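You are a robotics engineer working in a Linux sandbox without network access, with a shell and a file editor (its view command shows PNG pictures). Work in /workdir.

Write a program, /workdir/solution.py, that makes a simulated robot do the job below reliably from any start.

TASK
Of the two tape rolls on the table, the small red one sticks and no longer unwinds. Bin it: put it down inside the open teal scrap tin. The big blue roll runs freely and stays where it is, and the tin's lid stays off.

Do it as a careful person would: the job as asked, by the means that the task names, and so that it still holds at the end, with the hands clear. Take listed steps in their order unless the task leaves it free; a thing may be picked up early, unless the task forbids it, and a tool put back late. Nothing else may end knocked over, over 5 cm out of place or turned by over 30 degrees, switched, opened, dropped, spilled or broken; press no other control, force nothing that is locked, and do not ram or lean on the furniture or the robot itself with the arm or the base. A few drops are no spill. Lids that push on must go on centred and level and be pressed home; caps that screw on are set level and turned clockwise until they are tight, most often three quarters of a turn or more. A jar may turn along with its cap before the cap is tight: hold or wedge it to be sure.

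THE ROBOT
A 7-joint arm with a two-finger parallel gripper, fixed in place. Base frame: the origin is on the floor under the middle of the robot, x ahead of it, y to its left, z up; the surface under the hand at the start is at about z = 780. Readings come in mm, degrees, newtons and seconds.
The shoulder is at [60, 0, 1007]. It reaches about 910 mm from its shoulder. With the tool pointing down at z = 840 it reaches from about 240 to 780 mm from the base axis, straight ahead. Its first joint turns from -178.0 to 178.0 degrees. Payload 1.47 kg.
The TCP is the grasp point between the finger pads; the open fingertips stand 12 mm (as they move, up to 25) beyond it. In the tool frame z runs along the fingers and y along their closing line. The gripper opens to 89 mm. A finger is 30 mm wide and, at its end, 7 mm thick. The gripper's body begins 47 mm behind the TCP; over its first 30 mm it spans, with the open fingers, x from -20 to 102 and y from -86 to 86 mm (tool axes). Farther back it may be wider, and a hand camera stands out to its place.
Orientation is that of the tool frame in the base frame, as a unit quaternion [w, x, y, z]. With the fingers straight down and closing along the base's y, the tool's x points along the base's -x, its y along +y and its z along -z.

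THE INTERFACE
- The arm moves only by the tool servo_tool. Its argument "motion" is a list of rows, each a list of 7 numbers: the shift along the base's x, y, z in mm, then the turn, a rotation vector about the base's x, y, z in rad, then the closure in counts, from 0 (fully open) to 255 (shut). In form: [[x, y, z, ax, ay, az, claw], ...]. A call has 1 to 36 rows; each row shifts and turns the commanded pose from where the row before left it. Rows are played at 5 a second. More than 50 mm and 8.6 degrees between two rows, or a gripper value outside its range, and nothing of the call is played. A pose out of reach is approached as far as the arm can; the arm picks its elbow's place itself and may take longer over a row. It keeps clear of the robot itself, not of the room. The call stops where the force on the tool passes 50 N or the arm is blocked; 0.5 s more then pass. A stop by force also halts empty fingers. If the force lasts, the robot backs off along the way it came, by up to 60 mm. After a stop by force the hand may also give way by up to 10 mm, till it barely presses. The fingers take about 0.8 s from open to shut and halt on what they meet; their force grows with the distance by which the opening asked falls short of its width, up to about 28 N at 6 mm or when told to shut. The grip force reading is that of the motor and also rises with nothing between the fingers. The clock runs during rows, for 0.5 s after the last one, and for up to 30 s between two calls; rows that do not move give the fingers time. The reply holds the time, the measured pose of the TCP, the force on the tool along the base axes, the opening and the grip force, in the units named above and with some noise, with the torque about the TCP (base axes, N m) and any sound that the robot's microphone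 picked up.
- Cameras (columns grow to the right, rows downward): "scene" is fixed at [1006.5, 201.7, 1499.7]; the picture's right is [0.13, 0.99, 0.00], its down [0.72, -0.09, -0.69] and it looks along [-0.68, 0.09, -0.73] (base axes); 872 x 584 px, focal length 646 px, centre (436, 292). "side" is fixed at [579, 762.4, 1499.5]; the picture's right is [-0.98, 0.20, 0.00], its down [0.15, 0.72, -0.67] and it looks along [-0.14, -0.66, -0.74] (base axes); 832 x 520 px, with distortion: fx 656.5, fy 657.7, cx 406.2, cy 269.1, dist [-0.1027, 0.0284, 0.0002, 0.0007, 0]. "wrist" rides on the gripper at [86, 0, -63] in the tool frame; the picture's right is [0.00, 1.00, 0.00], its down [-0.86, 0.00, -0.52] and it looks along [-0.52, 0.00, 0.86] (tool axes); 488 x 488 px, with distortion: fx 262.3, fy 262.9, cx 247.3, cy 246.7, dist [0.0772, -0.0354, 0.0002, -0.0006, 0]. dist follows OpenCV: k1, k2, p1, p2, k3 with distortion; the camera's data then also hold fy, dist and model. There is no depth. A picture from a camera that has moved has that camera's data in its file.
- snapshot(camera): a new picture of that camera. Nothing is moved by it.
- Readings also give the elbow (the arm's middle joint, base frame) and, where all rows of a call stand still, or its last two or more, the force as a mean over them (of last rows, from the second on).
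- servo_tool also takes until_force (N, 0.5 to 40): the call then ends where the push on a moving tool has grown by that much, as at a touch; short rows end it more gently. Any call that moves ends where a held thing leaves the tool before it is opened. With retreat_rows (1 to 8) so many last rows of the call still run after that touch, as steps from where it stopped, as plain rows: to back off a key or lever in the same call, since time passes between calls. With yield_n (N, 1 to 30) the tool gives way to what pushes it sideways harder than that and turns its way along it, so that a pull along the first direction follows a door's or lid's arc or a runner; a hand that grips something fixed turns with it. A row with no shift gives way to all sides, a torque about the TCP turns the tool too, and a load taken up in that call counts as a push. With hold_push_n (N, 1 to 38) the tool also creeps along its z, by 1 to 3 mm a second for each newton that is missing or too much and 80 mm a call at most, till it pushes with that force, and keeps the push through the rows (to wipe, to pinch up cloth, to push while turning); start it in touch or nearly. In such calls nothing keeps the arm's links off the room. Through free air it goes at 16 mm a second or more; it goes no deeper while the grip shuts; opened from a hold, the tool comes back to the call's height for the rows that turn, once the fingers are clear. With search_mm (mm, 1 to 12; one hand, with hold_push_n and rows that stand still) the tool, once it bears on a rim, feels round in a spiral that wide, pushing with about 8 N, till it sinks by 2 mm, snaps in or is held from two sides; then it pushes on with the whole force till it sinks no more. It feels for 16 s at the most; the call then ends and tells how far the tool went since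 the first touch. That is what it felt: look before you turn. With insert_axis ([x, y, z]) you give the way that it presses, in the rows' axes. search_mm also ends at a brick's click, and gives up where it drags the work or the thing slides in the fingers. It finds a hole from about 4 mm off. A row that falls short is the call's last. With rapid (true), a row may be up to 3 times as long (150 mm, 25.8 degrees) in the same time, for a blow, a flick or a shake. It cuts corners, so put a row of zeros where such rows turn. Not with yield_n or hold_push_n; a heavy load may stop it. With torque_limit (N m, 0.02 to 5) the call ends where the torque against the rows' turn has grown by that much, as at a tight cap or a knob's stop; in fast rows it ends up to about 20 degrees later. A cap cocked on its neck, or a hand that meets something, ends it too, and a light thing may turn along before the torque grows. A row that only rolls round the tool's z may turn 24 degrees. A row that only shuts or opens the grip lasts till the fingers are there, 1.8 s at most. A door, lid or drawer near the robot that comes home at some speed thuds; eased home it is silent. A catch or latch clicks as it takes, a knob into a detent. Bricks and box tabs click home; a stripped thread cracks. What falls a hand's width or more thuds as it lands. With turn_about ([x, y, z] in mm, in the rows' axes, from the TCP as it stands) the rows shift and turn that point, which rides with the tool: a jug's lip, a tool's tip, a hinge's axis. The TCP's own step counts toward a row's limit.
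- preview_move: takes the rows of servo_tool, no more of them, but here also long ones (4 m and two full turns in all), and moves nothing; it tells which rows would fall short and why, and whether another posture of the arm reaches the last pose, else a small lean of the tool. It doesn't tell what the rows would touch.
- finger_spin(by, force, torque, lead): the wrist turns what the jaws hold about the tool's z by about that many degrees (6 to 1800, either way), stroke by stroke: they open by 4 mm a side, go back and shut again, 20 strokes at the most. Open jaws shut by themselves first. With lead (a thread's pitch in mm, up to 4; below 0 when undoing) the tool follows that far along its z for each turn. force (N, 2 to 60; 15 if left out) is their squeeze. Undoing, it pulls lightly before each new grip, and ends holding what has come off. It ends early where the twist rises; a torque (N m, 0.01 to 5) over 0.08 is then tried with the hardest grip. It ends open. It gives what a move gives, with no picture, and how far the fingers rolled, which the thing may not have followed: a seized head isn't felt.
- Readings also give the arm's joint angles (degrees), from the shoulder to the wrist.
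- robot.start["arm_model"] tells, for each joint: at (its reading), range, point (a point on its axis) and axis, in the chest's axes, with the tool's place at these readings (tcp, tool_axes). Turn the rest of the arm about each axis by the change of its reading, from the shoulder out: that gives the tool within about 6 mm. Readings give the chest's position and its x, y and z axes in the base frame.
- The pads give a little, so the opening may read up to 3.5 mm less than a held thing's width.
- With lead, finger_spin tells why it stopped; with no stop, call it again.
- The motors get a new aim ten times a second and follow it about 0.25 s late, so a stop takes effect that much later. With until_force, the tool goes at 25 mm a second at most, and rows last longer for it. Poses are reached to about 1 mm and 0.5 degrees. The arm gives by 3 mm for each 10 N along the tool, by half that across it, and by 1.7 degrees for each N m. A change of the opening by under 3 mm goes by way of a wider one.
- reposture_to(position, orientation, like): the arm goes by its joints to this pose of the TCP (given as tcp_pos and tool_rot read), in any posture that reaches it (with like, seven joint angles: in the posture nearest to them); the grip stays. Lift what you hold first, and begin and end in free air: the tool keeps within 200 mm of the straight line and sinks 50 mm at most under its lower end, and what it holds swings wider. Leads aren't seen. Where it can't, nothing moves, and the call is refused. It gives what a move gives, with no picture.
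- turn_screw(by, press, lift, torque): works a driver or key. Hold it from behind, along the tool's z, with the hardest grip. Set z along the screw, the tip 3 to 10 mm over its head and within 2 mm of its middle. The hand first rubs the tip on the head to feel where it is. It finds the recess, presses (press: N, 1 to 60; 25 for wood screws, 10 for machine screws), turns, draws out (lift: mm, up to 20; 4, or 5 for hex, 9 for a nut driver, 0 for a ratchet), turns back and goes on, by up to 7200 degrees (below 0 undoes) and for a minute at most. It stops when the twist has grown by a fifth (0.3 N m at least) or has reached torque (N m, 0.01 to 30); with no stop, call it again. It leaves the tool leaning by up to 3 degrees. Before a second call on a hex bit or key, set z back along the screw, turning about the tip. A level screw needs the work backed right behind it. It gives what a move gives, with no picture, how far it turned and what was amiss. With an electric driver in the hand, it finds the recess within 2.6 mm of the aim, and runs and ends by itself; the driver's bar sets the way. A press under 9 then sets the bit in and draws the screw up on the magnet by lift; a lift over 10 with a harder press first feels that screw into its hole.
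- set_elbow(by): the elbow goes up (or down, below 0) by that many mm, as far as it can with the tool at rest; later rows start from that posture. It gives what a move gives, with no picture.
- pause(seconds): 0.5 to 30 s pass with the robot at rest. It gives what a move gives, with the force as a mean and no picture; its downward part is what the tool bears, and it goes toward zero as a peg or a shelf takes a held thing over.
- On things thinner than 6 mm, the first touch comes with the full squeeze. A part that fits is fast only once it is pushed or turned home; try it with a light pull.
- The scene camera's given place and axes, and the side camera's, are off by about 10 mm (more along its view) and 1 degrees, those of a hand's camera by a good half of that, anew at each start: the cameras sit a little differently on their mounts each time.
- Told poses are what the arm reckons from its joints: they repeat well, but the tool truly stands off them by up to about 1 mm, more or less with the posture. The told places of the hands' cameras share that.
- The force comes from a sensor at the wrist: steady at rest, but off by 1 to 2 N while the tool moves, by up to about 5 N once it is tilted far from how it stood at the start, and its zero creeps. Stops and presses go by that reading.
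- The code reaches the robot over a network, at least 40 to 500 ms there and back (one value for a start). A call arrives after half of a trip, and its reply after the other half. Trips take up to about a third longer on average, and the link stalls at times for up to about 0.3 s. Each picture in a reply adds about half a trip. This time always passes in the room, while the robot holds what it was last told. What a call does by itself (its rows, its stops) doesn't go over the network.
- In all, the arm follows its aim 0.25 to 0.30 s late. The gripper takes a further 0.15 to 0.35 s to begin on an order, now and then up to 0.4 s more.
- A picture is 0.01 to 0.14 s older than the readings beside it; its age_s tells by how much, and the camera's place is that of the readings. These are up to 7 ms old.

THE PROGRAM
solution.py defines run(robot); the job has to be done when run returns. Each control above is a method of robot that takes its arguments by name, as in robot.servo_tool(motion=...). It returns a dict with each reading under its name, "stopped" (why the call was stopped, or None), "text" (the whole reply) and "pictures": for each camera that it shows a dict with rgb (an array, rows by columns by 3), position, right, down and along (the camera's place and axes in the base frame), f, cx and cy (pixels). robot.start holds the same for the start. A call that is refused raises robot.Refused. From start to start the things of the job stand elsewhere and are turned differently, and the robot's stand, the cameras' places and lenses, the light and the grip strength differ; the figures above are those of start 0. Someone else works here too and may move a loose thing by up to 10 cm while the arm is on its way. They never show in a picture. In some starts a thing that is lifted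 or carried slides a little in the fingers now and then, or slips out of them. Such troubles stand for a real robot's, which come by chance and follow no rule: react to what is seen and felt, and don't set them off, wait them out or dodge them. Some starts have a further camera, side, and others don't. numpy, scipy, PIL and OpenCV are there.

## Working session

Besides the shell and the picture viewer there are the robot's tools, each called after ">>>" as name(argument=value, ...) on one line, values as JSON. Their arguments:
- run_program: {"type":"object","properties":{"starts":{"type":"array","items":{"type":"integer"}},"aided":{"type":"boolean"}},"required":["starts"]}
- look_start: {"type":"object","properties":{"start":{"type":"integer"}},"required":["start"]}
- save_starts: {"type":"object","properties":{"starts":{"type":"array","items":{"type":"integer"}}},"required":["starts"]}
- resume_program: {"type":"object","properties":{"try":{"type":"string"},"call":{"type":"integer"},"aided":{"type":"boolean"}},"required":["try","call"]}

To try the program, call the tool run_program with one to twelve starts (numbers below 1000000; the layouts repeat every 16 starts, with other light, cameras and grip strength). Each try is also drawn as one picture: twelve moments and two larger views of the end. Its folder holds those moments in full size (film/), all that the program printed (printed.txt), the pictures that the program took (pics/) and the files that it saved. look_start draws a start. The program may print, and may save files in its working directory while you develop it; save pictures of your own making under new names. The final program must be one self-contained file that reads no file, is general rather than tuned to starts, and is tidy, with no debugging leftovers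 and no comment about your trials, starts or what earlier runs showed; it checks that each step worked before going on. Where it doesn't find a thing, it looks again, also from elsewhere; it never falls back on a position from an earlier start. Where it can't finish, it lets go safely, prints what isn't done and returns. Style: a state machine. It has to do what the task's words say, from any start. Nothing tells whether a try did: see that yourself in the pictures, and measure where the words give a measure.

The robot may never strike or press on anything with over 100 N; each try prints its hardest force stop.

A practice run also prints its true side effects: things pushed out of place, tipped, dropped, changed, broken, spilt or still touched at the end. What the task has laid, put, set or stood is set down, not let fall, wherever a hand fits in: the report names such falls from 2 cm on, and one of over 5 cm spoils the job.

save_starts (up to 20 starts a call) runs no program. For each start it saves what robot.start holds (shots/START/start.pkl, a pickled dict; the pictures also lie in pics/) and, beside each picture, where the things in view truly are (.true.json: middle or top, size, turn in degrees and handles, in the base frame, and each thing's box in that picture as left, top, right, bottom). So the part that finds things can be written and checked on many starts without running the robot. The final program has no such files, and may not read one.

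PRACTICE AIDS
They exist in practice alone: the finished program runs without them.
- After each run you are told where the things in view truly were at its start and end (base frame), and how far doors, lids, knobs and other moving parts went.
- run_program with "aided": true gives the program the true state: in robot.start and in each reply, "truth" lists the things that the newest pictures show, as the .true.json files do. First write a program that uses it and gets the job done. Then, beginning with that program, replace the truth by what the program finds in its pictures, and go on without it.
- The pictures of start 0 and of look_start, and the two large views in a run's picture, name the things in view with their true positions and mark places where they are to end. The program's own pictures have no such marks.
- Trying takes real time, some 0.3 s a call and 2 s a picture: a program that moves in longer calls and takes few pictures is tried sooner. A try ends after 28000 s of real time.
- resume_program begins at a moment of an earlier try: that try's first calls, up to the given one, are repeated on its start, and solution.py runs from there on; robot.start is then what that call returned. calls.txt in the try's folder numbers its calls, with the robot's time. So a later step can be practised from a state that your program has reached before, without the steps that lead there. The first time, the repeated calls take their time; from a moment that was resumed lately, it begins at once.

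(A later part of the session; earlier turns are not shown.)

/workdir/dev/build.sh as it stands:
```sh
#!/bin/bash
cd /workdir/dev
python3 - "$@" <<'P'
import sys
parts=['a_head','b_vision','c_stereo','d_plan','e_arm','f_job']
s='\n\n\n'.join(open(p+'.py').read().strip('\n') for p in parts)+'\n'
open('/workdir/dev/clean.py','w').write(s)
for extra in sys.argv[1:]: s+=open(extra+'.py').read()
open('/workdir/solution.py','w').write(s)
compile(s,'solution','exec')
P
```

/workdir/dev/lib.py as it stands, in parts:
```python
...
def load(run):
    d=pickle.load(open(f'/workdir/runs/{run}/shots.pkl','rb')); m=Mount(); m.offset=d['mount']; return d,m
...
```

>>> run_program(starts=[101,102,103,104,105,106,107,108,109,110,111,112])

```text
start 101: the program ran to its end; ended at 160 s after 72 calls; force stops 0; side effects: none; picture: runs/023_start101/film.png
truly, at the start (base frame, mm): insulating tape middle [633.0, 385.0, 789.0], turned -170.0 degrees; scrap tin middle [478.0, 335.0, 820.0], turned 136.0 degrees
truly, at the end (base frame, mm): insulating tape middle [467.0, 341.0, 793.0], turned 120.0 degrees; scrap tin middle [478.0, 335.0, 820.0], turned 136.0 degrees; lid middle [431.0, 531.0, 802.0], turned -45.0 degrees
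truly, parts that move: pusher back button slides from 0 (shut) to 5 (open) mm: -0 at the start, -0 to -0 on the way, -0 at the end; stack press button slides from 0 (shut) to 5 (open) mm: -0 at the start, -0 to -0 on the way, -0 at the end; cell call button slides from 0 (shut) to 5 (open) mm: -0 at the start, -0 to -0 on the way, -0 at the end; stack pusher slides from 90 (shut) to -500 (open) mm: 0 at the start, 0 to 0 on the way, 0 at the end; middle cupboard left door turns from 0 (shut) to 110 (open) degrees: 0 at the start, 0 to 0 on the way, 0 at the end
Done: the red roll lies in the tin.

start 102: the program ran to its end; ended at 112 s after 52 calls; force stops 0; side effects: none; picture: runs/023_start102/film.png
truly, at the start (base frame, mm): insulating tape middle [723.0, 279.0, 789.0], turned -174.0 degrees; scrap tin middle [584.0, 355.0, 820.0], turned -123.0 degrees
truly, at the end (base frame, mm): insulating tape middle [575.0, 351.0, 793.0], turned -132.0 degrees; scrap tin middle [584.0, 355.0, 820.0], turned -123.0 degrees; lid middle [431.0, 601.0, 802.0], turned -45.0 degrees
truly, parts that move: pusher back button slides from 0 (shut) to 5 (open) mm: -0 at the start, -0 to -0 on the way, -0 at the end; stack press button slides from 0 (shut) to 5 (open) mm: -0 at the start, -0 to -0 on the way, -0 at the end; cell call button slides from 0 (shut) to 5 (open) mm: -0 at the start, -0 to -0 on the way, -0 at the end; clamp switch turns from -45 (shut) to 45 (open) degrees: -45 at the start, -45 to -45 on the way, -45 at the end; middle cupboard right door turns from 0 (shut) to 110 (open) degrees: 0 at the start, 0 to 0 on the way, 0 at the end
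Done: the red roll lies in the tin.

start 103: the program ran to its end; ended at 157 s after 74 calls; force stops 0; side effects: none; picture: runs/023_start103/film.png
truly, at the start (base frame, mm): insulating tape middle [727.0, 368.0, 789.0], turned 119.0 degrees; scrap tin middle [615.0, 184.0, 820.0], turned -5.0 degrees
truly, at the end (base frame, mm): insulating tape middle [608.0, 175.0, 793.0], turned 151.0 degrees; scrap tin middle [615.0, 184.0, 820.0], turned -5.0 degrees; lid middle [396.0, 495.0, 802.0], turned -45.0 degrees; masking tape middle [842.0, 35.0, 792.0], turned -45.0 degrees
truly, parts that move: pusher back button slides from 0 (shut) to 5 (open) mm: -0 at the start, -0 to -0 on the way, -0 at the end; stack press button slides from 0 (shut) to 5 (open) mm: -0 at the start, -0 to -0 on the way, -0 at the end; cell call button slides from 0 (shut) to 5 (open) mm: -0 at the start, -0 to -0 on the way, -0 at the end; clamp switch turns from -45 (shut) to 45 (open) degrees: -45 at the start, -45 to -45 on the way, -45 at the end; stack pusher slides from 90 (shut) to -500 (open) mm: 0 at the start, 0 to 0 on the way, 0 at the end; middle cupboard right door turns from 0 (shut) to 110 (open) degrees: 0 at the start, 0 to 0 on the way, 0 at the end
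Done: the red roll lies in the tin.

start 104: the program ran to its end; ended at 293 s after 137 calls; force stops 0; side effects: none; picture: runs/023_start104/film.png
truly, at the start (base frame, mm): insulating tape middle [294.0, 692.0, 789.0], turned -5.0 degrees; scrap tin middle [342.0, 817.0, 820.0], turned 56.0 degrees
truly, at the end (base frame, mm): insulating tape middle [352.0, 816.0, 793.0], turned 22.0 degrees; scrap tin middle [343.0, 817.0, 820.0], turned 56.0 degrees; masking tape middle [492.0, 720.0, 792.0], turned 0.0 degrees; pusher back button middle [480.0, 910.0, 832.0], slid to -0.0 (shut 0.0, open 5.0); stack press button middle [535.0, 910.0, 832.0], slid to -0.0 (shut 0.0, open 5.0); cell call button middle [590.0, 910.0, 832.0], slid to -0.0 (shut 0.0, open 5.0); lid middle [-70.0, 730.0, 802.0], turned 0.0 degrees
truly, parts that move: pusher back button slides from 0 (shut) to 5 (open) mm: -0 at the start, -0 to -0 on the way, -0 at the end; stack press button slides from 0 (shut) to 5 (open) mm: -0 at the start, -0 to -0 on the way, -0 at the end; cell call button slides from 0 (shut) to 5 (open) mm: -0 at the start, -0 to -0 on the way, -0 at the end; middle cupboard right door turns from 0 (shut) to 110 (open) degrees: 0 at the start, 0 to 0 on the way, 0 at the end; clamp switch turns from -45 (shut) to 45 (open) degrees: -45 at the start, -45 to -45 on the way, -45 at the end
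Done: the red roll lies in the tin.

start 105: the program ran to its end; ended at 159 s after 75 calls; force stops 0; side effects: none; picture: runs/023_start105/film.png
truly, at the start (base frame, mm): insulating tape middle [693.0, 526.0, 789.0], turned 179.0 degrees; scrap tin middle [626.0, 400.0, 820.0], turned 31.0 degrees; lid middle [396.0, 566.0, 802.0], turned -45.0 degrees
truly, at the end (base frame, mm): insulating tape middle [616.0, 400.0, 793.0], turned 168.0 degrees; scrap tin middle [626.0, 400.0, 820.0], turned 31.0 degrees; lid middle [396.0, 566.0, 802.0], turned -45.0 degrees; masking tape middle [797.0, 217.0, 792.0], turned -45.0 degrees; pusher back button middle [912.0, 304.0, 832.0], slid to -0.0 (shut 0.0, open 5.0)
truly, parts that move: pusher back button slides from 0 (shut) to 5 (open) mm: -0 at the start, -0 to -0 on the way, -0 at the end; stack pusher slides from 90 (shut) to -500 (open) mm: 0 at the start, 0 to 0 on the way, 0 at the end; hold-down clamp slides from 0 (shut) to 10 (open) mm: -0 at the start, -0 to -0 on the way, -0 at the end; stack press button slides from 0 (shut) to 5 (open) mm: -0 at the start, -0 to -0 on the way, -0 at the end; cell call button slides from 0 (shut) to 5 (open) mm: -0 at the start, -0 to -0 on the way, -0 at the end
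Done: the red roll lies in the tin.

start 106: the program ran to its end; ended at 105 s after 52 calls; force stops 0; side effects: none; picture: runs/023_start106/film.png
truly, at the start (base frame, mm): insulating tape middle [633.0, 297.0, 789.0], turned -136.0 degrees; scrap tin middle [591.0, 470.0, 820.0], turned 42.0 degrees; lid middle [396.0, 566.0, 802.0], turned -45.0 degrees
truly, at the end (base frame, mm): insulating tape middle [587.0, 461.0, 793.0], turned -133.0 degrees; scrap tin middle [591.0, 470.0, 820.0], turned 42.0 degrees; lid middle [396.0, 566.0, 802.0], turned -45.0 degrees; masking tape middle [706.0, 126.0, 792.0], turned -45.0 degrees
truly, parts that move: pusher back button slides from 0 (shut) to 5 (open) mm: -0 at the start, -0 to -0 on the way, -0 at the end; stack press button slides from 0 (shut) to 5 (open) mm: -0 at the start, -0 to -0 on the way, -0 at the end; cell call button slides from 0 (shut) to 5 (open) mm: -0 at the start, -0 to -0 on the way, -0 at the end; middle cupboard right door turns from 0 (shut) to 110 (open) degrees: 0 at the start, 0 to 0 on the way, 0 at the end; clamp switch turns from -45 (shut) to 45 (open) degrees: -45 at the start, -45 to -45 on the way, -45 at the end; stack pusher slides from 90 (shut) to -500 (open) mm: 0 at the start, 0 to 0 on the way, 0 at the end
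Done: the red roll lies in the tin.

start 107: the program ran to its end; ended at 155 s after 76 calls; force stops 0; side effects: none; picture: runs/023_start107/film.png
truly, at the start (base frame, mm): insulating tape middle [534.0, 264.0, 789.0], turned -51.0 degrees; scrap tin middle [752.0, 323.0, 820.0], turned 105.0 degrees
truly, at the end (base frame, mm): insulating tape middle [743.0, 316.0, 793.0], turned -18.0 degrees; scrap tin middle [752.0, 323.0, 820.0], turned 105.0 degrees; pusher back button middle [877.0, 340.0, 832.0], slid to -0.0 (shut 0.0, open 5.0); stack press button middle [916.0, 301.0, 832.0], slid to -0.0 (shut 0.0, open 5.0); masking tape middle [864.0, 84.0, 792.0], turned -45.0 degrees; cell call button middle [954.0, 262.0, 832.0], slid to -0.0 (shut 0.0, open 5.0); clamp switch middle [1003.0, 214.0, 838.0], turned to -45.0 degrees (shut -45.0, open 45.0)
truly, parts that move: pusher back button slides from 0 (shut) to 5 (open) mm: -0 at the start, -0 to -0 on the way, -0 at the end; stack press button slides from 0 (shut) to 5 (open) mm: -0 at the start, -0 to -0 on the way, -0 at the end; cell call button slides from 0 (shut) to 5 (open) mm: -0 at the start, -0 to -0 on the way, -0 at the end; clamp switch turns from -45 (shut) to 45 (open) degrees: -45 at the start, -45 to -45 on the way, -45 at the end; middle cupboard right door turns from 0 (shut) to 110 (open) degrees: 0 at the start, 0 to 0 on the way, 0 at the end
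Done: the red roll lies in the tin.

start 108: the program ran to its end; ended at 106 s after 53 calls; force stops 0; side effects: none; picture: runs/023_start108/film.png
truly, at the start (base frame, mm): insulating tape middle [568.0, 379.0, 789.0], turned 169.0 degrees; scrap tin middle [458.0, 494.0, 820.0], turned -144.0 degrees; lid middle [254.0, 495.0, 802.0], turned -45.0 degrees
truly, at the end (base frame, mm): insulating tape middle [459.0, 485.0, 793.0], turned -171.0 degrees; scrap tin middle [458.0, 494.0, 820.0], turned -144.0 degrees; lid middle [254.0, 495.0, 802.0], turned -45.0 degrees
truly, parts that move: pusher back button slides from 0 (shut) to 5 (open) mm: -0 at the start, -0 to -0 on the way, -0 at the end; stack press button slides from 0 (shut) to 5 (open) mm: -0 at the start, -0 to -0 on the way, -0 at the end; cell call button slides from 0 (shut) to 5 (open) mm: -0 at the start, -0 to -0 on the way, -0 at the end; stack pusher slides from 90 (shut) to -500 (open) mm: 0 at the start, 0 to 0 on the way, 0 at the end; hold-down clamp slides from 0 (shut) to 10 (open) mm: -0 at the start, -0 to -0 on the way, -0 at the end; clamp switch turns from -45 (shut) to 45 (open) degrees: -45 at the start, -45 to -45 on the way, -45 at the end
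Done: the red roll lies in the tin.

start 109: the program ran to its end; ended at 125 s after 52 calls; force stops 0; side effects: none; picture: runs/023_start109/film.png
truly, at the start (base frame, mm): insulating tape middle [489.0, -496.0, 789.0], turned 67.0 degrees; scrap tin middle [603.0, -281.0, 820.0], turned 90.0 degrees; masking tape middle [296.0, -439.0, 792.0], turned -135.0 degrees
truly, at the end (base frame, mm): insulating tape middle [591.0, -281.0, 793.0], turned -38.0 degrees; scrap tin middle [603.0, -281.0, 820.0], turned 90.0 degrees; lid middle [707.0, -42.0, 802.0], turned -135.0 degrees; masking tape middle [296.0, -439.0, 792.0], turned -135.0 degrees; pusher back button middle [446.0, -559.0, 832.0], slid to -0.0 (shut 0.0, open 5.0); stack press button middle [407.0, -597.0, 832.0], slid to -0.0 (shut 0.0, open 5.0)
truly, parts that move: pusher back button slides from 0 (shut) to 5 (open) mm: -0 at the start, -0 to -0 on the way, -0 at the end; stack press button slides from 0 (shut) to 5 (open) mm: -0 at the start, -0 to -0 on the way, -0 at the end; cell call button slides from 0 (shut) to 5 (open) mm: -0 at the start, -0 to -0 on the way, -0 at the end; clamp switch turns from -45 (shut) to 45 (open) degrees: -45 at the start, -45 to -45 on the way, -45 at the end; stack pusher slides from 90 (shut) to -500 (open) mm: 0 at the start, 0 to 0 on the way, 0 at the end
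Done: the red roll lies in the tin.

start 110: the program ran to its end; ended at 116 s after 52 calls; force stops 0; side effects: none; picture: runs/023_start110/film.png
truly, at the start (base frame, mm): insulating tape middle [658.0, 232.0, 789.0], turned -83.0 degrees; scrap tin middle [650.0, 541.0, 820.0], turned -47.0 degrees
truly, at the end (base frame, mm): insulating tape middle [649.0, 535.0, 793.0], turned -48.0 degrees; scrap tin middle [651.0, 540.0, 820.0], turned -48.0 degrees; lid middle [360.0, 601.0, 802.0], turned -45.0 degrees; pusher back button middle [877.0, 340.0, 832.0], slid to -0.0 (shut 0.0, open 5.0); stack press button middle [916.0, 301.0, 832.0], slid to -0.0 (shut 0.0, open 5.0)
truly, parts that move: pusher back button slides from 0 (shut) to 5 (open) mm: -0 at the start, -0 to -0 on the way, -0 at the end; stack press button slides from 0 (shut) to 5 (open) mm: -0 at the start, -0 to -0 on the way, -0 at the end; cell call button slides from 0 (shut) to 5 (open) mm: -0 at the start, -0 to -0 on the way, -0 at the end; clamp switch turns from -45 (shut) to 45 (open) degrees: -45 at the start, -45 to -45 on the way, -45 at the end; middle cupboard right door turns from 0 (shut) to 110 (open) degrees: 0 at the start, 0 to 0 on the way, 0 at the end; main switch turns from -90 (shut) to 0 (open) degrees: 0 at the start, 0 to 0 on the way, 0 at the end; stack pusher slides from 90 (shut) to -500 (open) mm: 0 at the start, 0 to 0 on the way, 0 at the end
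Done: the red roll lies in the tin.

start 111: the program ran to its end; ended at 248 s after 119 calls; force stops 0; side effects: none; picture: runs/023_start111/film.png
truly, at the start (base frame, mm): insulating tape middle [802.0, 174.0, 789.0], turned 176.0 degrees; scrap tin middle [687.0, 335.0, 820.0], turned 77.0 degrees
truly, at the end (base frame, mm): insulating tape middle [682.0, 329.0, 793.0], turned -175.0 degrees; scrap tin middle [686.0, 336.0, 820.0], turned 77.0 degrees; pusher back button middle [912.0, 304.0, 832.0], slid to -0.0 (shut 0.0, open 5.0); lid middle [396.0, 566.0, 802.0], turned -45.0 degrees; masking tape middle [868.0, 80.0, 792.0], turned -45.0 degrees; stack press button middle [951.0, 266.0, 832.0], slid to -0.0 (shut 0.0, open 5.0)
truly, parts that move: pusher back button slides from 0 (shut) to 5 (open) mm: -0 at the start, -0 to -0 on the way, -0 at the end; stack press button slides from 0 (shut) to 5 (open) mm: -0 at the start, -0 to -0 on the way, -0 at the end; cell call button slides from 0 (shut) to 5 (open) mm: -0 at the start, -0 to -0 on the way, -0 at the end; clamp switch turns from -45 (shut) to 45 (open) degrees: -45 at the start, -45 to -45 on the way, -45 at the end; main switch turns from -90 (shut) to 0 (open) degrees: 0 at the start, 0 to 0 on the way, 0 at the end; middle cupboard right door turns from 0 (shut) to 110 (open) degrees: 0 at the start, 0 to 0 on the way, 0 at the end
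Done: the red roll lies in the tin.

start 112: the program ran to its end; ended at 155 s after 73 calls; force stops 0; side effects: none; picture: runs/023_start112/film.png
truly, at the start (base frame, mm): insulating tape middle [664.0, 233.0, 789.0], turned -131.0 degrees; scrap tin middle [511.0, 398.0, 820.0], turned 98.0 degrees; lid middle [396.0, 566.0, 802.0], turned -45.0 degrees
truly, at the end (base frame, mm): insulating tape middle [513.0, 390.0, 793.0], turned -122.0 degrees; scrap tin middle [511.0, 398.0, 820.0], turned 98.0 degrees; lid middle [396.0, 566.0, 802.0], turned -45.0 degrees
truly, parts that move: pusher back button slides from 0 (shut) to 5 (open) mm: -0 at the start, -0 to -0 on the way, -0 at the end; stack press button slides from 0 (shut) to 5 (open) mm: -0 at the start, -0 to -0 on the way, -0 at the end; cell call button slides from 0 (shut) to 5 (open) mm: -0 at the start, -0 to -0 on the way, -0 at the end; clamp switch turns from -45 (shut) to 45 (open) degrees: -45 at the start, -45 to -45 on the way, -45 at the end; middle cupboard right door turns from 0 (shut) to 110 (open) degrees: 0 at the start, 0 to 0 on the way, 0 at the end
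Done: the red roll lies in the tin.
```

```bash
cd /workdir/runs; head -5 023_start104/calls.txt | cut -c1-250; for r in 023_*; do echo "$r cams: $(ls $r/pics | sed 's/.*_//; s/\..*//' | sort -u | tr '\n' ' ') left:$(grep -c -i 'left the tool' $r/calls.txt)"; done; cut -c1-150 023_start104/calls.txt | sed -n 24,140p
```

```text
1 5.6 s servo_tool
2 5.9 s snapshot
3 8.7 s servo_tool
4 9.0 s snapshot
5 11.8 s servo_tool
023_start101 cams: scene side wrist  left:0
023_start102 cams: scene side wrist  left:0
023_start103 cams: scene side wrist  left:0
023_start104 cams: scene side wrist  left:0
023_start105 cams: scene side wrist  left:0
023_start106 cams: scene side wrist  left:0
023_start107 cams: scene side wrist  left:0
023_start108 cams: scene side wrist  left:0
023_start109 cams: scene side wrist  left:0
023_start110 cams: scene side wrist  left:0
023_start111 cams: scene side wrist  left:0
023_start112 cams: scene side wrist  left:0
24 47.0 s set_elbow
25 50.7 s reposture_to
26 51.1 s preview_move
27 53.7 s servo_tool
28 56.0 s servo_tool
29 64.0 s servo_tool
30 64.2 s snapshot
31 65.6 s servo_tool
32 68.2 s servo_tool
33 70.8 s servo_tool
34 72.6 s servo_tool
35 72.9 s snapshot
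36 74.5 s preview_move
37 77.6 s servo_tool
38 83.8 s servo_tool
39 86.7 s servo_tool
40 88.5 s servo_tool
41 89.9 s servo_tool
42 90.2 s snapshot
43 90.6 s snapshot
44 91.0 s snapshot
45 91.5 s snapshot
46 96.2 s servo_tool
47 96.5 s snapshot
48 99.3 s servo_tool
49 99.5 s snapshot
50 102.3 s servo_tool
51 102.6 s snapshot
52 105.4 s servo_tool
53 105.7 s snapshot
54 108.5 s servo_tool
55 108.7 s snapshot
56 117.2 s reposture_to
57 117.6 s preview_move
58 120.2 s servo_tool
59 121.2 s servo_tool
60 123.5 s servo_tool
61 131.5 s servo_tool
62 131.8 s snapshot
63 140.0 s servo_tool
64 142.7 s servo_tool
65 144.5 s servo_tool
66 145.9 s servo_tool
67 146.1 s snapshot
68 146.6 s snapshot
69 147.0 s snapshot
70 147.4 s snapshot
71 152.2 s servo_tool
72 152.5 s snapshot
73 155.3 s servo_tool
74 155.5 s snapshot
75 158.3 s servo_tool
76 158.6 s snapshot
77 161.4 s servo_tool
78 161.7 s snapshot
79 164.4 s servo_tool
80 164.7 s snapshot
81 169.8 s set_elbow
82 172.8 s reposture_to
83 173.2 s preview_move
84 175.8 s servo_tool
85 178.0 s servo_tool
86 186.1 s servo_tool
87 186.3 s snapshot
88 187.6 s servo_tool
89 190.2 s servo_tool
90 192.8 s servo_tool
91 194.6 s servo_tool
92 195.6 s servo_tool
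93 203.6 s servo_tool
94 206.2 s servo_tool
95 208.0 s servo_tool
96 208.3 s snapshot
97 208.8 s snapshot
98 209.2 s snapshot
99 209.6 s snapshot
100 214.4 s servo_tool
101 214.7 s snapshot
102 217.5 s servo_tool
103 217.7 s snapshot
104 220.5 s servo_tool
105 220.8 s snapshot
106 223.6 s servo_tool
107 223.8 s snapshot
108 226.6 s servo_tool
109 226.9 s snapshot
110 231.7 s set_elbow
111 234.6 s reposture_to
112 235.0 s preview_move
113 237.6 s servo_tool
114 239.8 s servo_tool
115 247.8 s servo_tool
116 248.1 s snapshot
117 249.4 s servo_tool
118 252.0 s servo_tool
119 254.6 s servo_tool
120 256.4 s servo_tool
121 256.7 s snapshot
122 258.6 s preview_move
123 262.3 s servo_tool
124 264.7 s servo_tool
125 266.5 s servo_tool
126 266.8 s snapshot
127 268.1 s servo_tool
128 273.1 s servo_tool
129 275.1 s servo_tool
130 276.5 s servo_tool
131 278.7 s servo_tool
132 282.0 s servo_tool
133 282.2 s snapshot
134 287.5 s servo_tool
135 290.1 s servo_tool
136 292.1 s servo_tool
137 292.4 s snapshot
```

```bash
cd /workdir/runs; python3 - <<'E'
from PIL import Image, ImageDraw
import glob
rs=sorted(glob.glob('023_*'))
W,H=640,200
sheet=Image.new('RGB',(W*2,H*6))
for i,r in enumerate(rs):
    im=Image.open(r+'/film.png').crop((0,600,1280,1000)).resize((W,H)); ImageDraw.Draw(im).text((4,4),r,fill='white')
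    sheet.paste(im,((i%2)*W,(i//2)*H))
sheet.save('/workdir/dev/ends023.png')
E
```

```text
(no output)
```

View /workdir/dev/ends023.png

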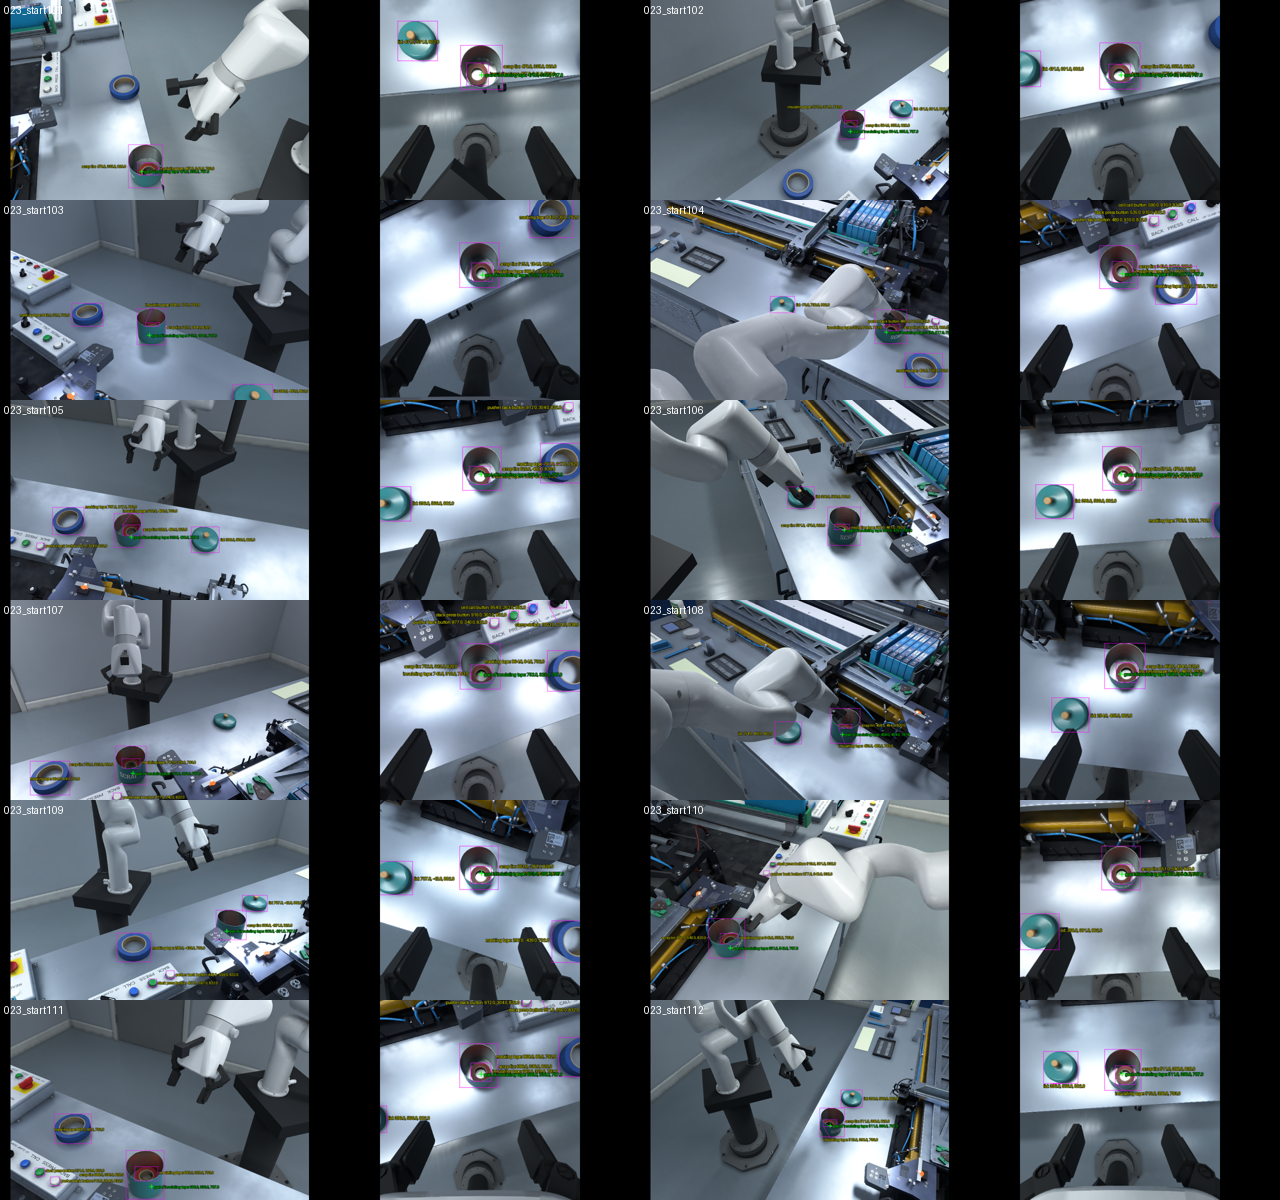

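```bash
cd /workdir/dev; cat > close.py <<'E'
import sys,glob,json,os
from PIL import Image, ImageDraw
rows=[]
for r in sys.argv[2:]:
    row=[]
    for f in sorted(glob.glob(f'../runs/{r}/pics/*wrist*.json')):
        if 'true' in f: continue
        d=json.load(open(f)); z=d['position'][2]
        if z<1075 and not os.path.basename(f).startswith('000'):
            p=[q for q in glob.glob(f[:-5]+'.*') if not q.endswith('json')]
            if z<1030: row.append((p[0],z))
    rows.append((r,row))
S=150; n=max(len(r[1]) for r in rows)
sheet=Image.new('RGB',(S*n,S*len(rows)))
for i,(r,row) in enumerate(rows):
    for j,(p,z) in enumerate(row):
        im=Image.open(p).convert('RGB').crop((74,120,414,460)).resize((S,S)); ImageDraw.Draw(im).text((2,2),f'{r[9:]} #{os.path.basename(p)[:3]} z{z:.0f}',fill='yellow'); sheet.paste(im,(j*S,i*S))
sheet.save(sys.argv[1]); print(sheet.size)
E
python3 close.py close.png 023_start101 023_start103 023_start104 023_start105 023_start107 023_start111 023_start112
```

```text
(1350, 1050)
```

View /workdir/dev/close.png

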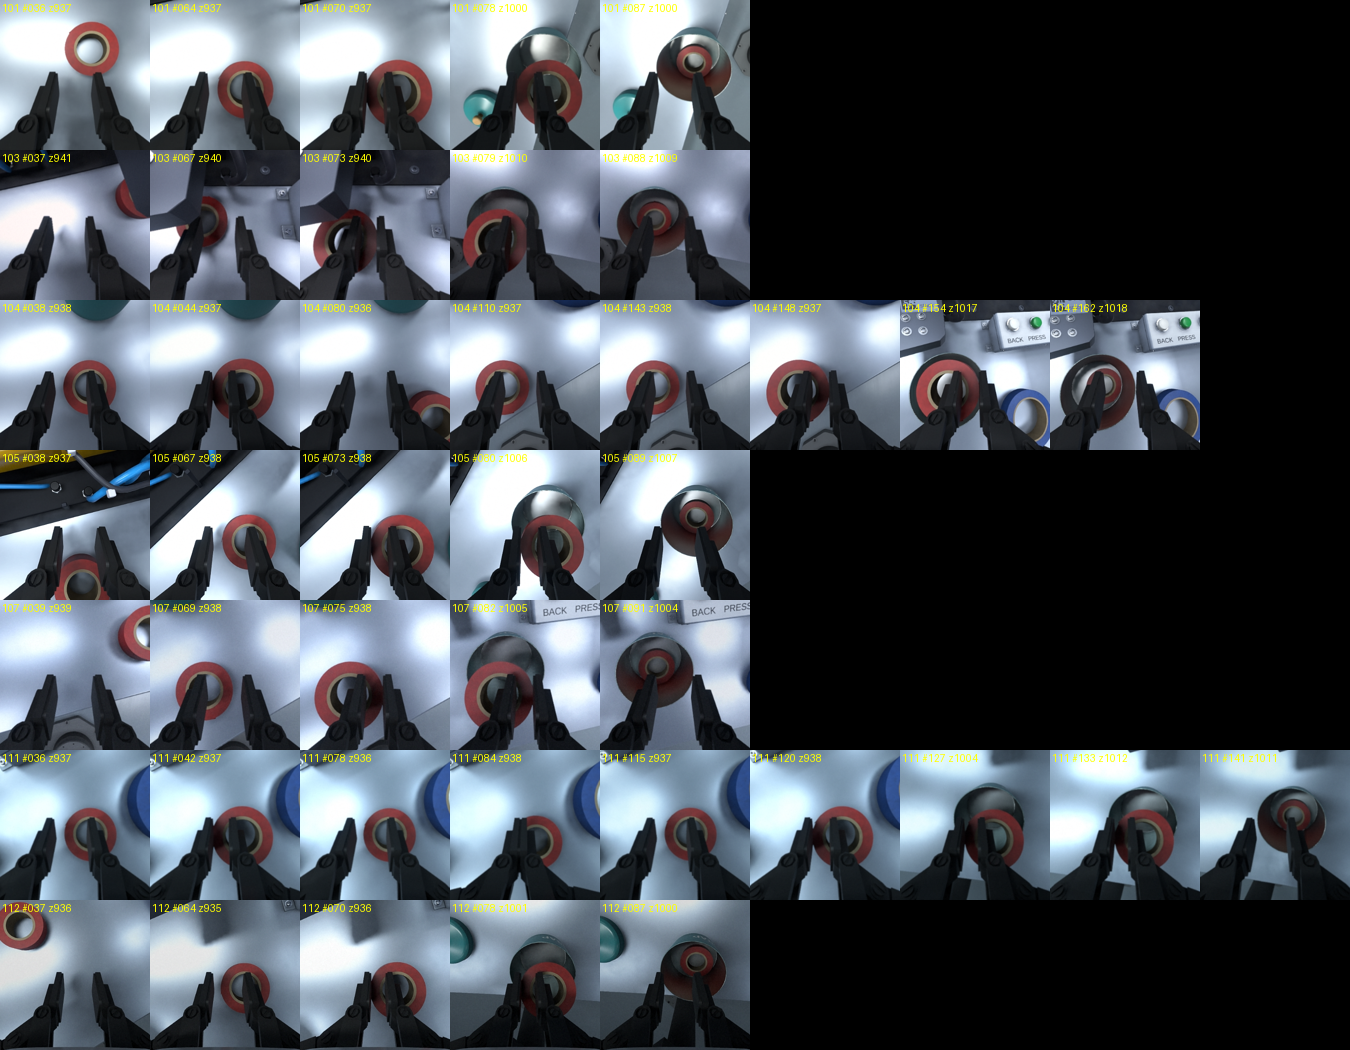

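```bash
cd /workdir/dev; cat > y_noside.py <<'E'

def SETUP(job):
    hide=['side'] + (['scene'] if int(job.robot.start['tcp_pos'][0]*10)%3==0 else [])
    print('hidden',hide)
    job.cameras=[c for c in job.cameras if c not in hide]
    job.first_pictures={c:p for c,p in job.first_pictures.items() if c not in hide}
E
./build.sh z_debug y_noside
```

```text
(no output)
```

>>> run_program(starts=[33,34,35,36,39,40,41,43,45,46,47,48], aided=true)

```text
start 33: the program ran to its end; ended at 146 s after 73 calls; force stops 0; side effects: none; picture: runs/024_start33/film.png
truly, at the start (base frame, mm): insulating tape middle [722.0, 339.0, 789.0], turned -160.0 degrees; scrap tin middle [695.0, 503.0, 820.0], turned -52.0 degrees
truly, at the end (base frame, mm): insulating tape middle [688.0, 498.0, 793.0], turned -169.0 degrees; scrap tin middle [695.0, 503.0, 820.0], turned -52.0 degrees; lid middle [396.0, 566.0, 802.0], turned -45.0 degrees; pusher back button middle [912.0, 304.0, 832.0], slid to -0.0 (shut 0.0, open 5.0); stack press button middle [951.0, 265.0, 832.0], slid to -0.0 (shut 0.0, open 5.0)
truly, parts that move: pusher back button slides from 0 (shut) to 5 (open) mm: -0 at the start, -0 to -0 on the way, -0 at the end; stack press button slides from 0 (shut) to 5 (open) mm: -0 at the start, -0 to -0 on the way, -0 at the end; cell call button slides from 0 (shut) to 5 (open) mm: -0 at the start, -0 to -0 on the way, -0 at the end; clamp switch turns from -45 (shut) to 45 (open) degrees: -45 at the start, -45 to -45 on the way, -45 at the end; middle cupboard right door turns from 0 (shut) to 110 (open) degrees: 0 at the start, 0 to 0 on the way, 0 at the end; stack pusher slides from 90 (shut) to -500 (open) mm: 0 at the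 start, 0 to 0 on the way, 0 at the end; hold-down clamp slides from 0 (shut) to 10 (open) mm: -0 at the start, -0 to -0 on the way, -0 at the end
hidden ['side']
Done: the red roll lies in the tin.
find surv find surv appr pinc reco find surv appr pinc lift carr aim lowe rele veri (30, 35, -1, False) lean 27 spin 16 roll [ 0.  -8.5 20.5] slope 16 low 15.1

start 34: the program ran to its end; ended at 111 s after 54 calls; force stops 0; side effects: none; picture: runs/024_start34/film.png
truly, at the start (base frame, mm): insulating tape middle [683.0, 316.0, 789.0], turned 42.0 degrees; scrap tin middle [480.0, 339.0, 820.0], turned -38.0 degrees
truly, at the end (base frame, mm): insulating tape middle [470.0, 340.0, 793.0], turned -19.0 degrees; scrap tin middle [480.0, 339.0, 820.0], turned -38.0 degrees; lid middle [431.0, 531.0, 802.0], turned -45.0 degrees
truly, parts that move: pusher back button slides from 0 (shut) to 5 (open) mm: -0 at the start, -0 to -0 on the way, -0 at the end; stack press button slides from 0 (shut) to 5 (open) mm: -0 at the start, -0 to -0 on the way, -0 at the end; cell call button slides from 0 (shut) to 5 (open) mm: -0 at the start, -0 to -0 on the way, -0 at the end; clamp switch turns from -45 (shut) to 45 (open) degrees: -45 at the start, -45 to -45 on the way, -45 at the end; middle cupboard right door turns from 0 (shut) to 110 (open) degrees: 0 at the start, 0 to 0 on the way, 0 at the end; middle cupboard left door turns from 0 (shut) to 110 (open) degrees: 0 at the start, 0 to 0 on the way, 0 at the end
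hidden ['side', 'scene']
Done: the red roll lies in the tin.
find surv find surv appr pinc lift carr aim carr aim lowe rele veri (30, 35, -1, False) lean 19 spin 61 roll [-6.  -6.  16.1] slope 27 low 1.6

start 35: the program ran to its end; ended at 109 s after 48 calls; force stops 0; side effects: none; picture: runs/024_start35/film.png
truly, at the start (base frame, mm): insulating tape middle [626.0, 317.0, 791.0], turned -65.0 degrees; scrap tin middle [393.0, 226.0, 820.0], turned 48.0 degrees
truly, at the end (base frame, mm): insulating tape middle [384.0, 222.0, 793.0], turned -56.0 degrees; scrap tin middle [393.0, 226.0, 820.0], turned 48.0 degrees; masking tape middle [629.0, 106.0, 792.0], turned -45.0 degrees; pusher back button middle [700.0, 304.0, 832.0], slid to -0.0 (shut 0.0, open 5.0); stack press button middle [739.0, 265.0, 832.0], slid to -0.0 (shut 0.0, open 5.0)
truly, parts that move: pusher back button slides from 0 (shut) to 5 (open) mm: -0 at the start, -0 to -0 on the way, -0 at the end; stack press button slides from 0 (shut) to 5 (open) mm: -0 at the start, -0 to -0 on the way, -0 at the end; cell call button slides from 0 (shut) to 5 (open) mm: -0 at the start, -0 to -0 on the way, -0 at the end; clamp switch turns from -45 (shut) to 45 (open) degrees: -45 at the start, -45 to -45 on the way, -45 at the end; middle cupboard right door turns from 0 (shut) to 110 (open) degrees: 0 at the start, 0 to 0 on the way, 0 at the end
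hidden ['side']
Done: the red roll lies in the tin.
find surv find surv appr pinc lift carr aim lowe rele veri (30, 50, -1, True) lean 27 spin -14 roll [ 3.3 -7.9 24. ] slope 30 low 9.7

start 36: the program ran to its end; ended at 133 s after 62 calls; force stops 0; side effects: none; picture: runs/024_start36/film.png
truly, at the start (base frame, mm): insulating tape middle [724.0, 156.0, 789.0], turned -161.0 degrees; scrap tin middle [616.0, 429.0, 820.0], turned 37.0 degrees
truly, at the end (base frame, mm): insulating tape middle [605.0, 435.0, 793.0], turned 143.0 degrees; scrap tin middle [616.0, 429.0, 820.0], turned 37.0 degrees; lid middle [431.0, 601.0, 802.0], turned -45.0 degrees; masking tape middle [846.0, 267.0, 792.0], turned -45.0 degrees
truly, parts that move: pusher back button slides from 0 (shut) to 5 (open) mm: -0 at the start, -0 to -0 on the way, -0 at the end; stack press button slides from 0 (shut) to 5 (open) mm: -0 at the start, -0 to -0 on the way, -0 at the end; cell call button slides from 0 (shut) to 5 (open) mm: -0 at the start, -0 to -0 on the way, -0 at the end; clamp switch turns from -45 (shut) to 45 (open) degrees: -45 at the start, -45 to -45 on the way, -45 at the end; middle cupboard right door turns from 0 (shut) to 110 (open) degrees: 0 at the start, 0 to 0 on the way, 0 at the end; main switch turns from -90 (shut) to 0 (open) degrees: 0 at the start, 0 to 0 on the way, 0 at the end
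hidden ['side', 'scene']
Done: the red roll lies in the tin.
find surv find look find look find look find look find look find look find surv appr pinc lift carr aim lowe rele veri (15, 35, -1, False) lean 15 spin 75 roll [-7.9 -3.3 16.9] slope 26 low 3.8

start 39: the program ran to its end; ended at 108 s after 52 calls; force stops 0; side effects: none; picture: runs/024_start39/film.png
truly, at the start (base frame, mm): insulating tape middle [727.0, 368.0, 789.0], turned 119.0 degrees; scrap tin middle [615.0, 184.0, 820.0], turned -5.0 degrees; lid middle [396.0, 495.0, 802.0], turned -45.0 degrees
truly, at the end (base frame, mm): insulating tape middle [603.0, 184.0, 793.0], turned 91.0 degrees; scrap tin middle [615.0, 184.0, 820.0], turned -5.0 degrees; lid middle [396.0, 495.0, 802.0], turned -45.0 degrees; masking tape middle [842.0, 35.0, 792.0], turned -45.0 degrees
truly, parts that move: pusher back button slides from 0 (shut) to 5 (open) mm: -0 at the start, -0 to -0 on the way, -0 at the end; stack press button slides from 0 (shut) to 5 (open) mm: -0 at the start, -0 to -0 on the way, -0 at the end; cell call button slides from 0 (shut) to 5 (open) mm: -0 at the start, -0 to -0 on the way, -0 at the end; hold-down clamp slides from 0 (shut) to 10 (open) mm: -0 at the start, -0 to -0 on the way, -0 at the end; stack pusher slides from 90 (shut) to -500 (open) mm: 0 at the start, 0 to 0 on the way, 0 at the end; clamp switch turns from -45 (shut) to 45 (open) degrees: -45 at the start, -45 to -45 on the way, -45 at the end; middle cupboard right door turns from 0 (shut) to 110 (open) degrees: 0 at the start, 0 to 0 on the way, 0 at the end
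hidden ['side']
Done: the red roll lies in the tin.
find surv find surv appr pinc lift carr aim lowe rele veri (30, 43, -1, True) lean 23 spin 1 roll [ 0.  -8.5 19.2] slope 26 low 7.1

start 40: the program ran to its end; ended at 165 s after 70 calls; force stops 0; side effects: none; picture: runs/024_start40/film.png
truly, at the start (base frame, mm): insulating tape middle [294.0, 692.0, 789.0], turned -5.0 degrees; scrap tin middle [342.0, 817.0, 820.0], turned 56.0 degrees; lid middle [-70.0, 730.0, 802.0], turned 0.0 degrees
truly, at the end (base frame, mm): insulating tape middle [354.0, 819.0, 793.0], turned 60.0 degrees; scrap tin middle [342.0, 817.0, 820.0], turned 56.0 degrees; masking tape middle [492.0, 720.0, 792.0], turned 0.0 degrees; pusher back button middle [480.0, 910.0, 832.0], slid to -0.0 (shut 0.0, open 5.0); stack press button middle [535.0, 910.0, 832.0], slid to -0.0 (shut 0.0, open 5.0); cell call button middle [590.0, 910.0, 832.0], slid to -0.0 (shut 0.0, open 5.0); lid middle [-70.0, 730.0, 802.0], turned 0.0 degrees
truly, parts that move: pusher back button slides from 0 (shut) to 5 (open) mm: -0 at the start, -0 to -0 on the way, -0 at the end; stack press button slides from 0 (shut) to 5 (open) mm: -0 at the start, -0 to -0 on the way, -0 at the end; cell call button slides from 0 (shut) to 5 (open) mm: -0 at the start, -0 to -0 on the way, -0 at the end; middle cupboard right door turns from 0 (shut) to 110 (open) degrees: 0 at the start, 0 to 0 on the way, 0 at the end; clamp switch turns from -45 (shut) to 45 (open) degrees: -45 at the start, -45 to -45 on the way, -45 at the end
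hidden ['side']
Done: the red roll lies in the tin.
find surv find surv appr pinc reco find surv appr pinc lift carr aim lowe rele veri (60, 35, 1, False) lean 43 spin -45 roll [-7.9 -3.3 39.1] slope 34 low 22.3

start 41: the program ran to its end; ended at 108 s after 52 calls; force stops 0; side effects: none; picture: runs/024_start41/film.png
truly, at the start (base frame, mm): insulating tape middle [693.0, 526.0, 789.0], turned 179.0 degrees; scrap tin middle [626.0, 400.0, 820.0], turned 31.0 degrees
truly, at the end (base frame, mm): insulating tape middle [615.0, 397.0, 793.0], turned 150.0 degrees; scrap tin middle [626.0, 400.0, 820.0], turned 31.0 degrees; lid middle [396.0, 566.0, 802.0], turned -45.0 degrees; masking tape middle [797.0, 217.0, 792.0], turned -45.0 degrees; pusher back button middle [912.0, 304.0, 832.0], slid to -0.0 (shut 0.0, open 5.0)
truly, parts that move: pusher back button slides from 0 (shut) to 5 (open) mm: -0 at the start, -0 to -0 on the way, -0 at the end; stack pusher slides from 90 (shut) to -500 (open) mm: 0 at the start, 0 to 0 on the way, 0 at the end; hold-down clamp slides from 0 (shut) to 10 (open) mm: -0 at the start, -0 to -0 on the way, -0 at the end; stack press button slides from 0 (shut) to 5 (open) mm: -0 at the start, -0 to -0 on the way, -0 at the end; cell call button slides from 0 (shut) to 5 (open) mm: -0 at the start, -0 to -0 on the way, -0 at the end
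hidden ['side']
Done: the red roll lies in the tin.
find surv find surv appr pinc lift carr aim lowe rele veri (30, 35, -1, False) lean 15 spin 31 roll [-3.3 -7.9 18.1] slope 29 low 2.1

start 43: the program ran to its end; ended at 221 s after 105 calls; force stops 0; side effects: none; picture: runs/024_start43/film.png
truly, at the start (base frame, mm): insulating tape middle [534.0, 264.0, 789.0], turned -51.0 degrees; scrap tin middle [752.0, 323.0, 820.0], turned 105.0 degrees
truly, at the end (base frame, mm): insulating tape middle [745.0, 325.0, 793.0], turned -22.0 degrees; scrap tin middle [752.0, 324.0, 820.0], turned 105.0 degrees; pusher back button middle [877.0, 340.0, 832.0], slid to -0.0 (shut 0.0, open 5.0); stack press button middle [916.0, 301.0, 832.0], slid to -0.0 (shut 0.0, open 5.0); masking tape middle [864.0, 84.0, 792.0], turned -45.0 degrees; cell call button middle [954.0, 262.0, 832.0], slid to -0.0 (shut 0.0, open 5.0); clamp switch middle [1003.0, 214.0, 838.0], turned to -45.0 degrees (shut -45.0, open 45.0)
truly, parts that move: pusher back button slides from 0 (shut) to 5 (open) mm: -0 at the start, -0 to -0 on the way, -0 at the end; stack press button slides from 0 (shut) to 5 (open) mm: -0 at the start, -0 to -0 on the way, -0 at the end; cell call button slides from 0 (shut) to 5 (open) mm: -0 at the start, -0 to -0 on the way, -0 at the end; clamp switch turns from -45 (shut) to 45 (open) degrees: -45 at the start, -45 to -45 on the way, -45 at the end; main switch turns from -90 (shut) to 0 (open) degrees: 0 at the start, 0 to 0 on the way, 0 at the end; feed start button slides from 0 (shut) to 5 (open) mm: -0 at the start, -0 to -0 on the way, -0 at the end; feed stop button slides from 0 (shut) to 5 (open) mm: -0 at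 the start, -0 to -0 on the way, -0 at the end; feed speed switch turns from -45 (shut) to 45 (open) degrees: -45 at the start, -45 to -45 on the way, -45 at the end
hidden ['side', 'scene']
Done: the red roll lies in the tin.
find surv find surv find surv find surv find look find surv appr pinc reco find surv appr pinc lift carr aim lowe rele veri (30, 35, 1, False) lean 19 spin -31 roll [-7.9  3.3 15.2] slope 24 low 2.6

start 45: the program ran to its end; ended at 251 s after 120 calls; force stops 0; side effects: none; picture: runs/024_start45/film.png
truly, at the start (base frame, mm): insulating tape middle [489.0, -496.0, 789.0], turned 67.0 degrees; scrap tin middle [602.0, -281.0, 820.0], turned 90.0 degrees
truly, at the end (base frame, mm): insulating tape middle [594.0, -275.0, 793.0], turned 82.0 degrees; scrap tin middle [602.0, -281.0, 820.0], turned 90.0 degrees; lid middle [707.0, -42.0, 802.0], turned -135.0 degrees; masking tape middle [296.0, -439.0, 792.0], turned -135.0 degrees; pusher back button middle [445.0, -559.0, 832.0], slid to -0.0 (shut 0.0, open 5.0); stack press button middle [407.0, -598.0, 832.0], slid to -0.0 (shut 0.0, open 5.0)
truly, parts that move: pusher back button slides from 0 (shut) to 5 (open) mm: -0 at the start, -0 to -0 on the way, -0 at the end; stack press button slides from 0 (shut) to 5 (open) mm: -0 at the start, -0 to -0 on the way, -0 at the end; cell call button slides from 0 (shut) to 5 (open) mm: -0 at the start, -0 to -0 on the way, -0 at the end; clamp switch turns from -45 (shut) to 45 (open) degrees: -45 at the start, -45 to -45 on the way, -45 at the end; middle cupboard right door turns from 0 (shut) to 110 (open) degrees: 0 at the start, 0 to 0 on the way, 0 at the end; stack pusher slides from 90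 (shut) to -500 (open) mm: 0 at the start, 0 to 0 on the way, 0 at the end
hidden ['side', 'scene']
Done: the red roll lies in the tin.
find surv find look find look find look find look find look find look find surv appr pinc lift carr reco veri find surv appr pinc reco veri find surv appr pinc lift carr reco carr aim lowe rele veri (315, 43, 1, False) lean 23 spin -1 roll [ 0.   8.5 20.5] slope 27 low 5.0

start 46: the program ran to its end; ended at 229 s after 108 calls; force stops 0; side effects: none; picture: runs/024_start46/film.png
truly, at the start (base frame, mm): insulating tape middle [658.0, 232.0, 789.0], turned -83.0 degrees; scrap tin middle [650.0, 541.0, 820.0], turned -47.0 degrees
truly, at the end (base frame, mm): insulating tape middle [646.0, 538.0, 793.0], turned -88.0 degrees; scrap tin middle [650.0, 541.0, 820.0], turned -47.0 degrees; lid middle [360.0, 601.0, 802.0], turned -45.0 degrees; pusher back button middle [877.0, 340.0, 832.0], slid to -0.0 (shut 0.0, open 5.0); stack press button middle [916.0, 301.0, 832.0], slid to -0.0 (shut 0.0, open 5.0)
truly, parts that move: pusher back button slides from 0 (shut) to 5 (open) mm: -0 at the start, -0 to -0 on the way, -0 at the end; stack press button slides from 0 (shut) to 5 (open) mm: -0 at the start, -0 to -0 on the way, -0 at the end; cell call button slides from 0 (shut) to 5 (open) mm: -0 at the start, -0 to -0 on the way, -0 at the end; clamp switch turns from -45 (shut) to 45 (open) degrees: -45 at the start, -45 to -45 on the way, -45 at the end; middle cupboard right door turns from 0 (shut) to 110 (open) degrees: 0 at the start, 0 to 0 on the way, 0 at the end; main switch turns from -90 (shut) to 0 (open) degrees: 0 at the start, 0 to 0 on the way, 0 at the end; stack pusher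 slides from 90 (shut) to -500 (open) mm: 0 at the start, 0 to 0 on the way, 0 at the end; hold-down clamp slides from 0 (shut) to 10 (open) mm: -0 at the start, -0 to -0 on the way, -0 at the end
hidden ['side', 'scene']
Done: the red roll lies in the tin.
find look find look find surv find surv appr pinc reco find surv appr pinc lift carr aim find look find surv find look find surv carr aim lowe rele veri (15, 35, -1, False) lean 27 spin 31 roll [ 0.  -8.5 16.7] slope 19 low 8.4

start 47: the program ran to its end; ended at 170 s after 70 calls; force stops 0; side effects: none; picture: runs/024_start47/film.png
truly, at the start (base frame, mm): insulating tape middle [802.0, 174.0, 789.0], turned 176.0 degrees; scrap tin middle [687.0, 335.0, 820.0], turned 77.0 degrees
truly, at the end (base frame, mm): insulating tape middle [679.0, 331.0, 793.0], turned -150.0 degrees; scrap tin middle [687.0, 336.0, 820.0], turned 77.0 degrees; pusher back button middle [912.0, 304.0, 832.0], slid to -0.0 (shut 0.0, open 5.0); lid middle [396.0, 566.0, 802.0], turned -45.0 degrees; masking tape middle [868.0, 80.0, 792.0], turned -45.0 degrees; stack press button middle [951.0, 266.0, 832.0], slid to -0.0 (shut 0.0, open 5.0)
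truly, parts that move: pusher back button slides from 0 (shut) to 5 (open) mm: -0 at the start, -0 to -0 on the way, -0 at the end; stack press button slides from 0 (shut) to 5 (open) mm: -0 at the start, -0 to -0 on the way, -0 at the end; cell call button slides from 0 (shut) to 5 (open) mm: -0 at the start, -0 to -0 on the way, -0 at the end; clamp switch turns from -45 (shut) to 45 (open) degrees: -45 at the start, -45 to -45 on the way, -45 at the end; main switch turns from -90 (shut) to 0 (open) degrees: 0 at the start, 0 to 0 on the way, 0 at the end; middle cupboard right door turns from 0 (shut) to 110 (open) degrees: 0 at the start, 0 to 0 on the way, 0 at the end; feed start button slides from 0 (shut) to 5 (open) mm: -0 at the start, -0 to -0 on the way, -0 at the end
hidden ['side']
Done: the red roll lies in the tin.
find surv find surv appr pinc reco find surv appr pinc lift carr aim lowe rele veri (345, 43, -1, True) lean 19 spin 16 roll [-3.3 -7.9 18.9] slope 29 low 5.5

start 48: the program ran to its end; ended at 100 s after 51 calls; force stops 0; side effects: none; picture: runs/024_start48/film.png
truly, at the start (base frame, mm): insulating tape middle [664.0, 233.0, 789.0], turned -130.0 degrees; scrap tin middle [511.0, 398.0, 820.0], turned 98.0 degrees; lid middle [396.0, 566.0, 802.0], turned -45.0 degrees
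truly, at the end (base frame, mm): insulating tape middle [504.0, 392.0, 793.0], turned -83.0 degrees; scrap tin middle [511.0, 398.0, 820.0], turned 98.0 degrees; lid middle [396.0, 566.0, 802.0], turned -45.0 degrees
truly, parts that move: pusher back button slides from 0 (shut) to 5 (open) mm: -0 at the start, -0 to -0 on the way, -0 at the end; stack press button slides from 0 (shut) to 5 (open) mm: -0 at the start, -0 to -0 on the way, -0 at the end; cell call button slides from 0 (shut) to 5 (open) mm: -0 at the start, -0 to -0 on the way, -0 at the end; clamp switch turns from -45 (shut) to 45 (open) degrees: -45 at the start, -45 to -45 on the way, -45 at the end; middle cupboard right door turns from 0 (shut) to 110 (open) degrees: 0 at the start, 0 to 0 on the way, 0 at the end
hidden ['side']
Done: the red roll lies in the tin.
find surv find surv appr pinc lift carr aim lowe rele veri (15, 35, 1, False) lean 19 spin -16 roll [-8.5  0.  18.2] slope 24 low 7.2
```

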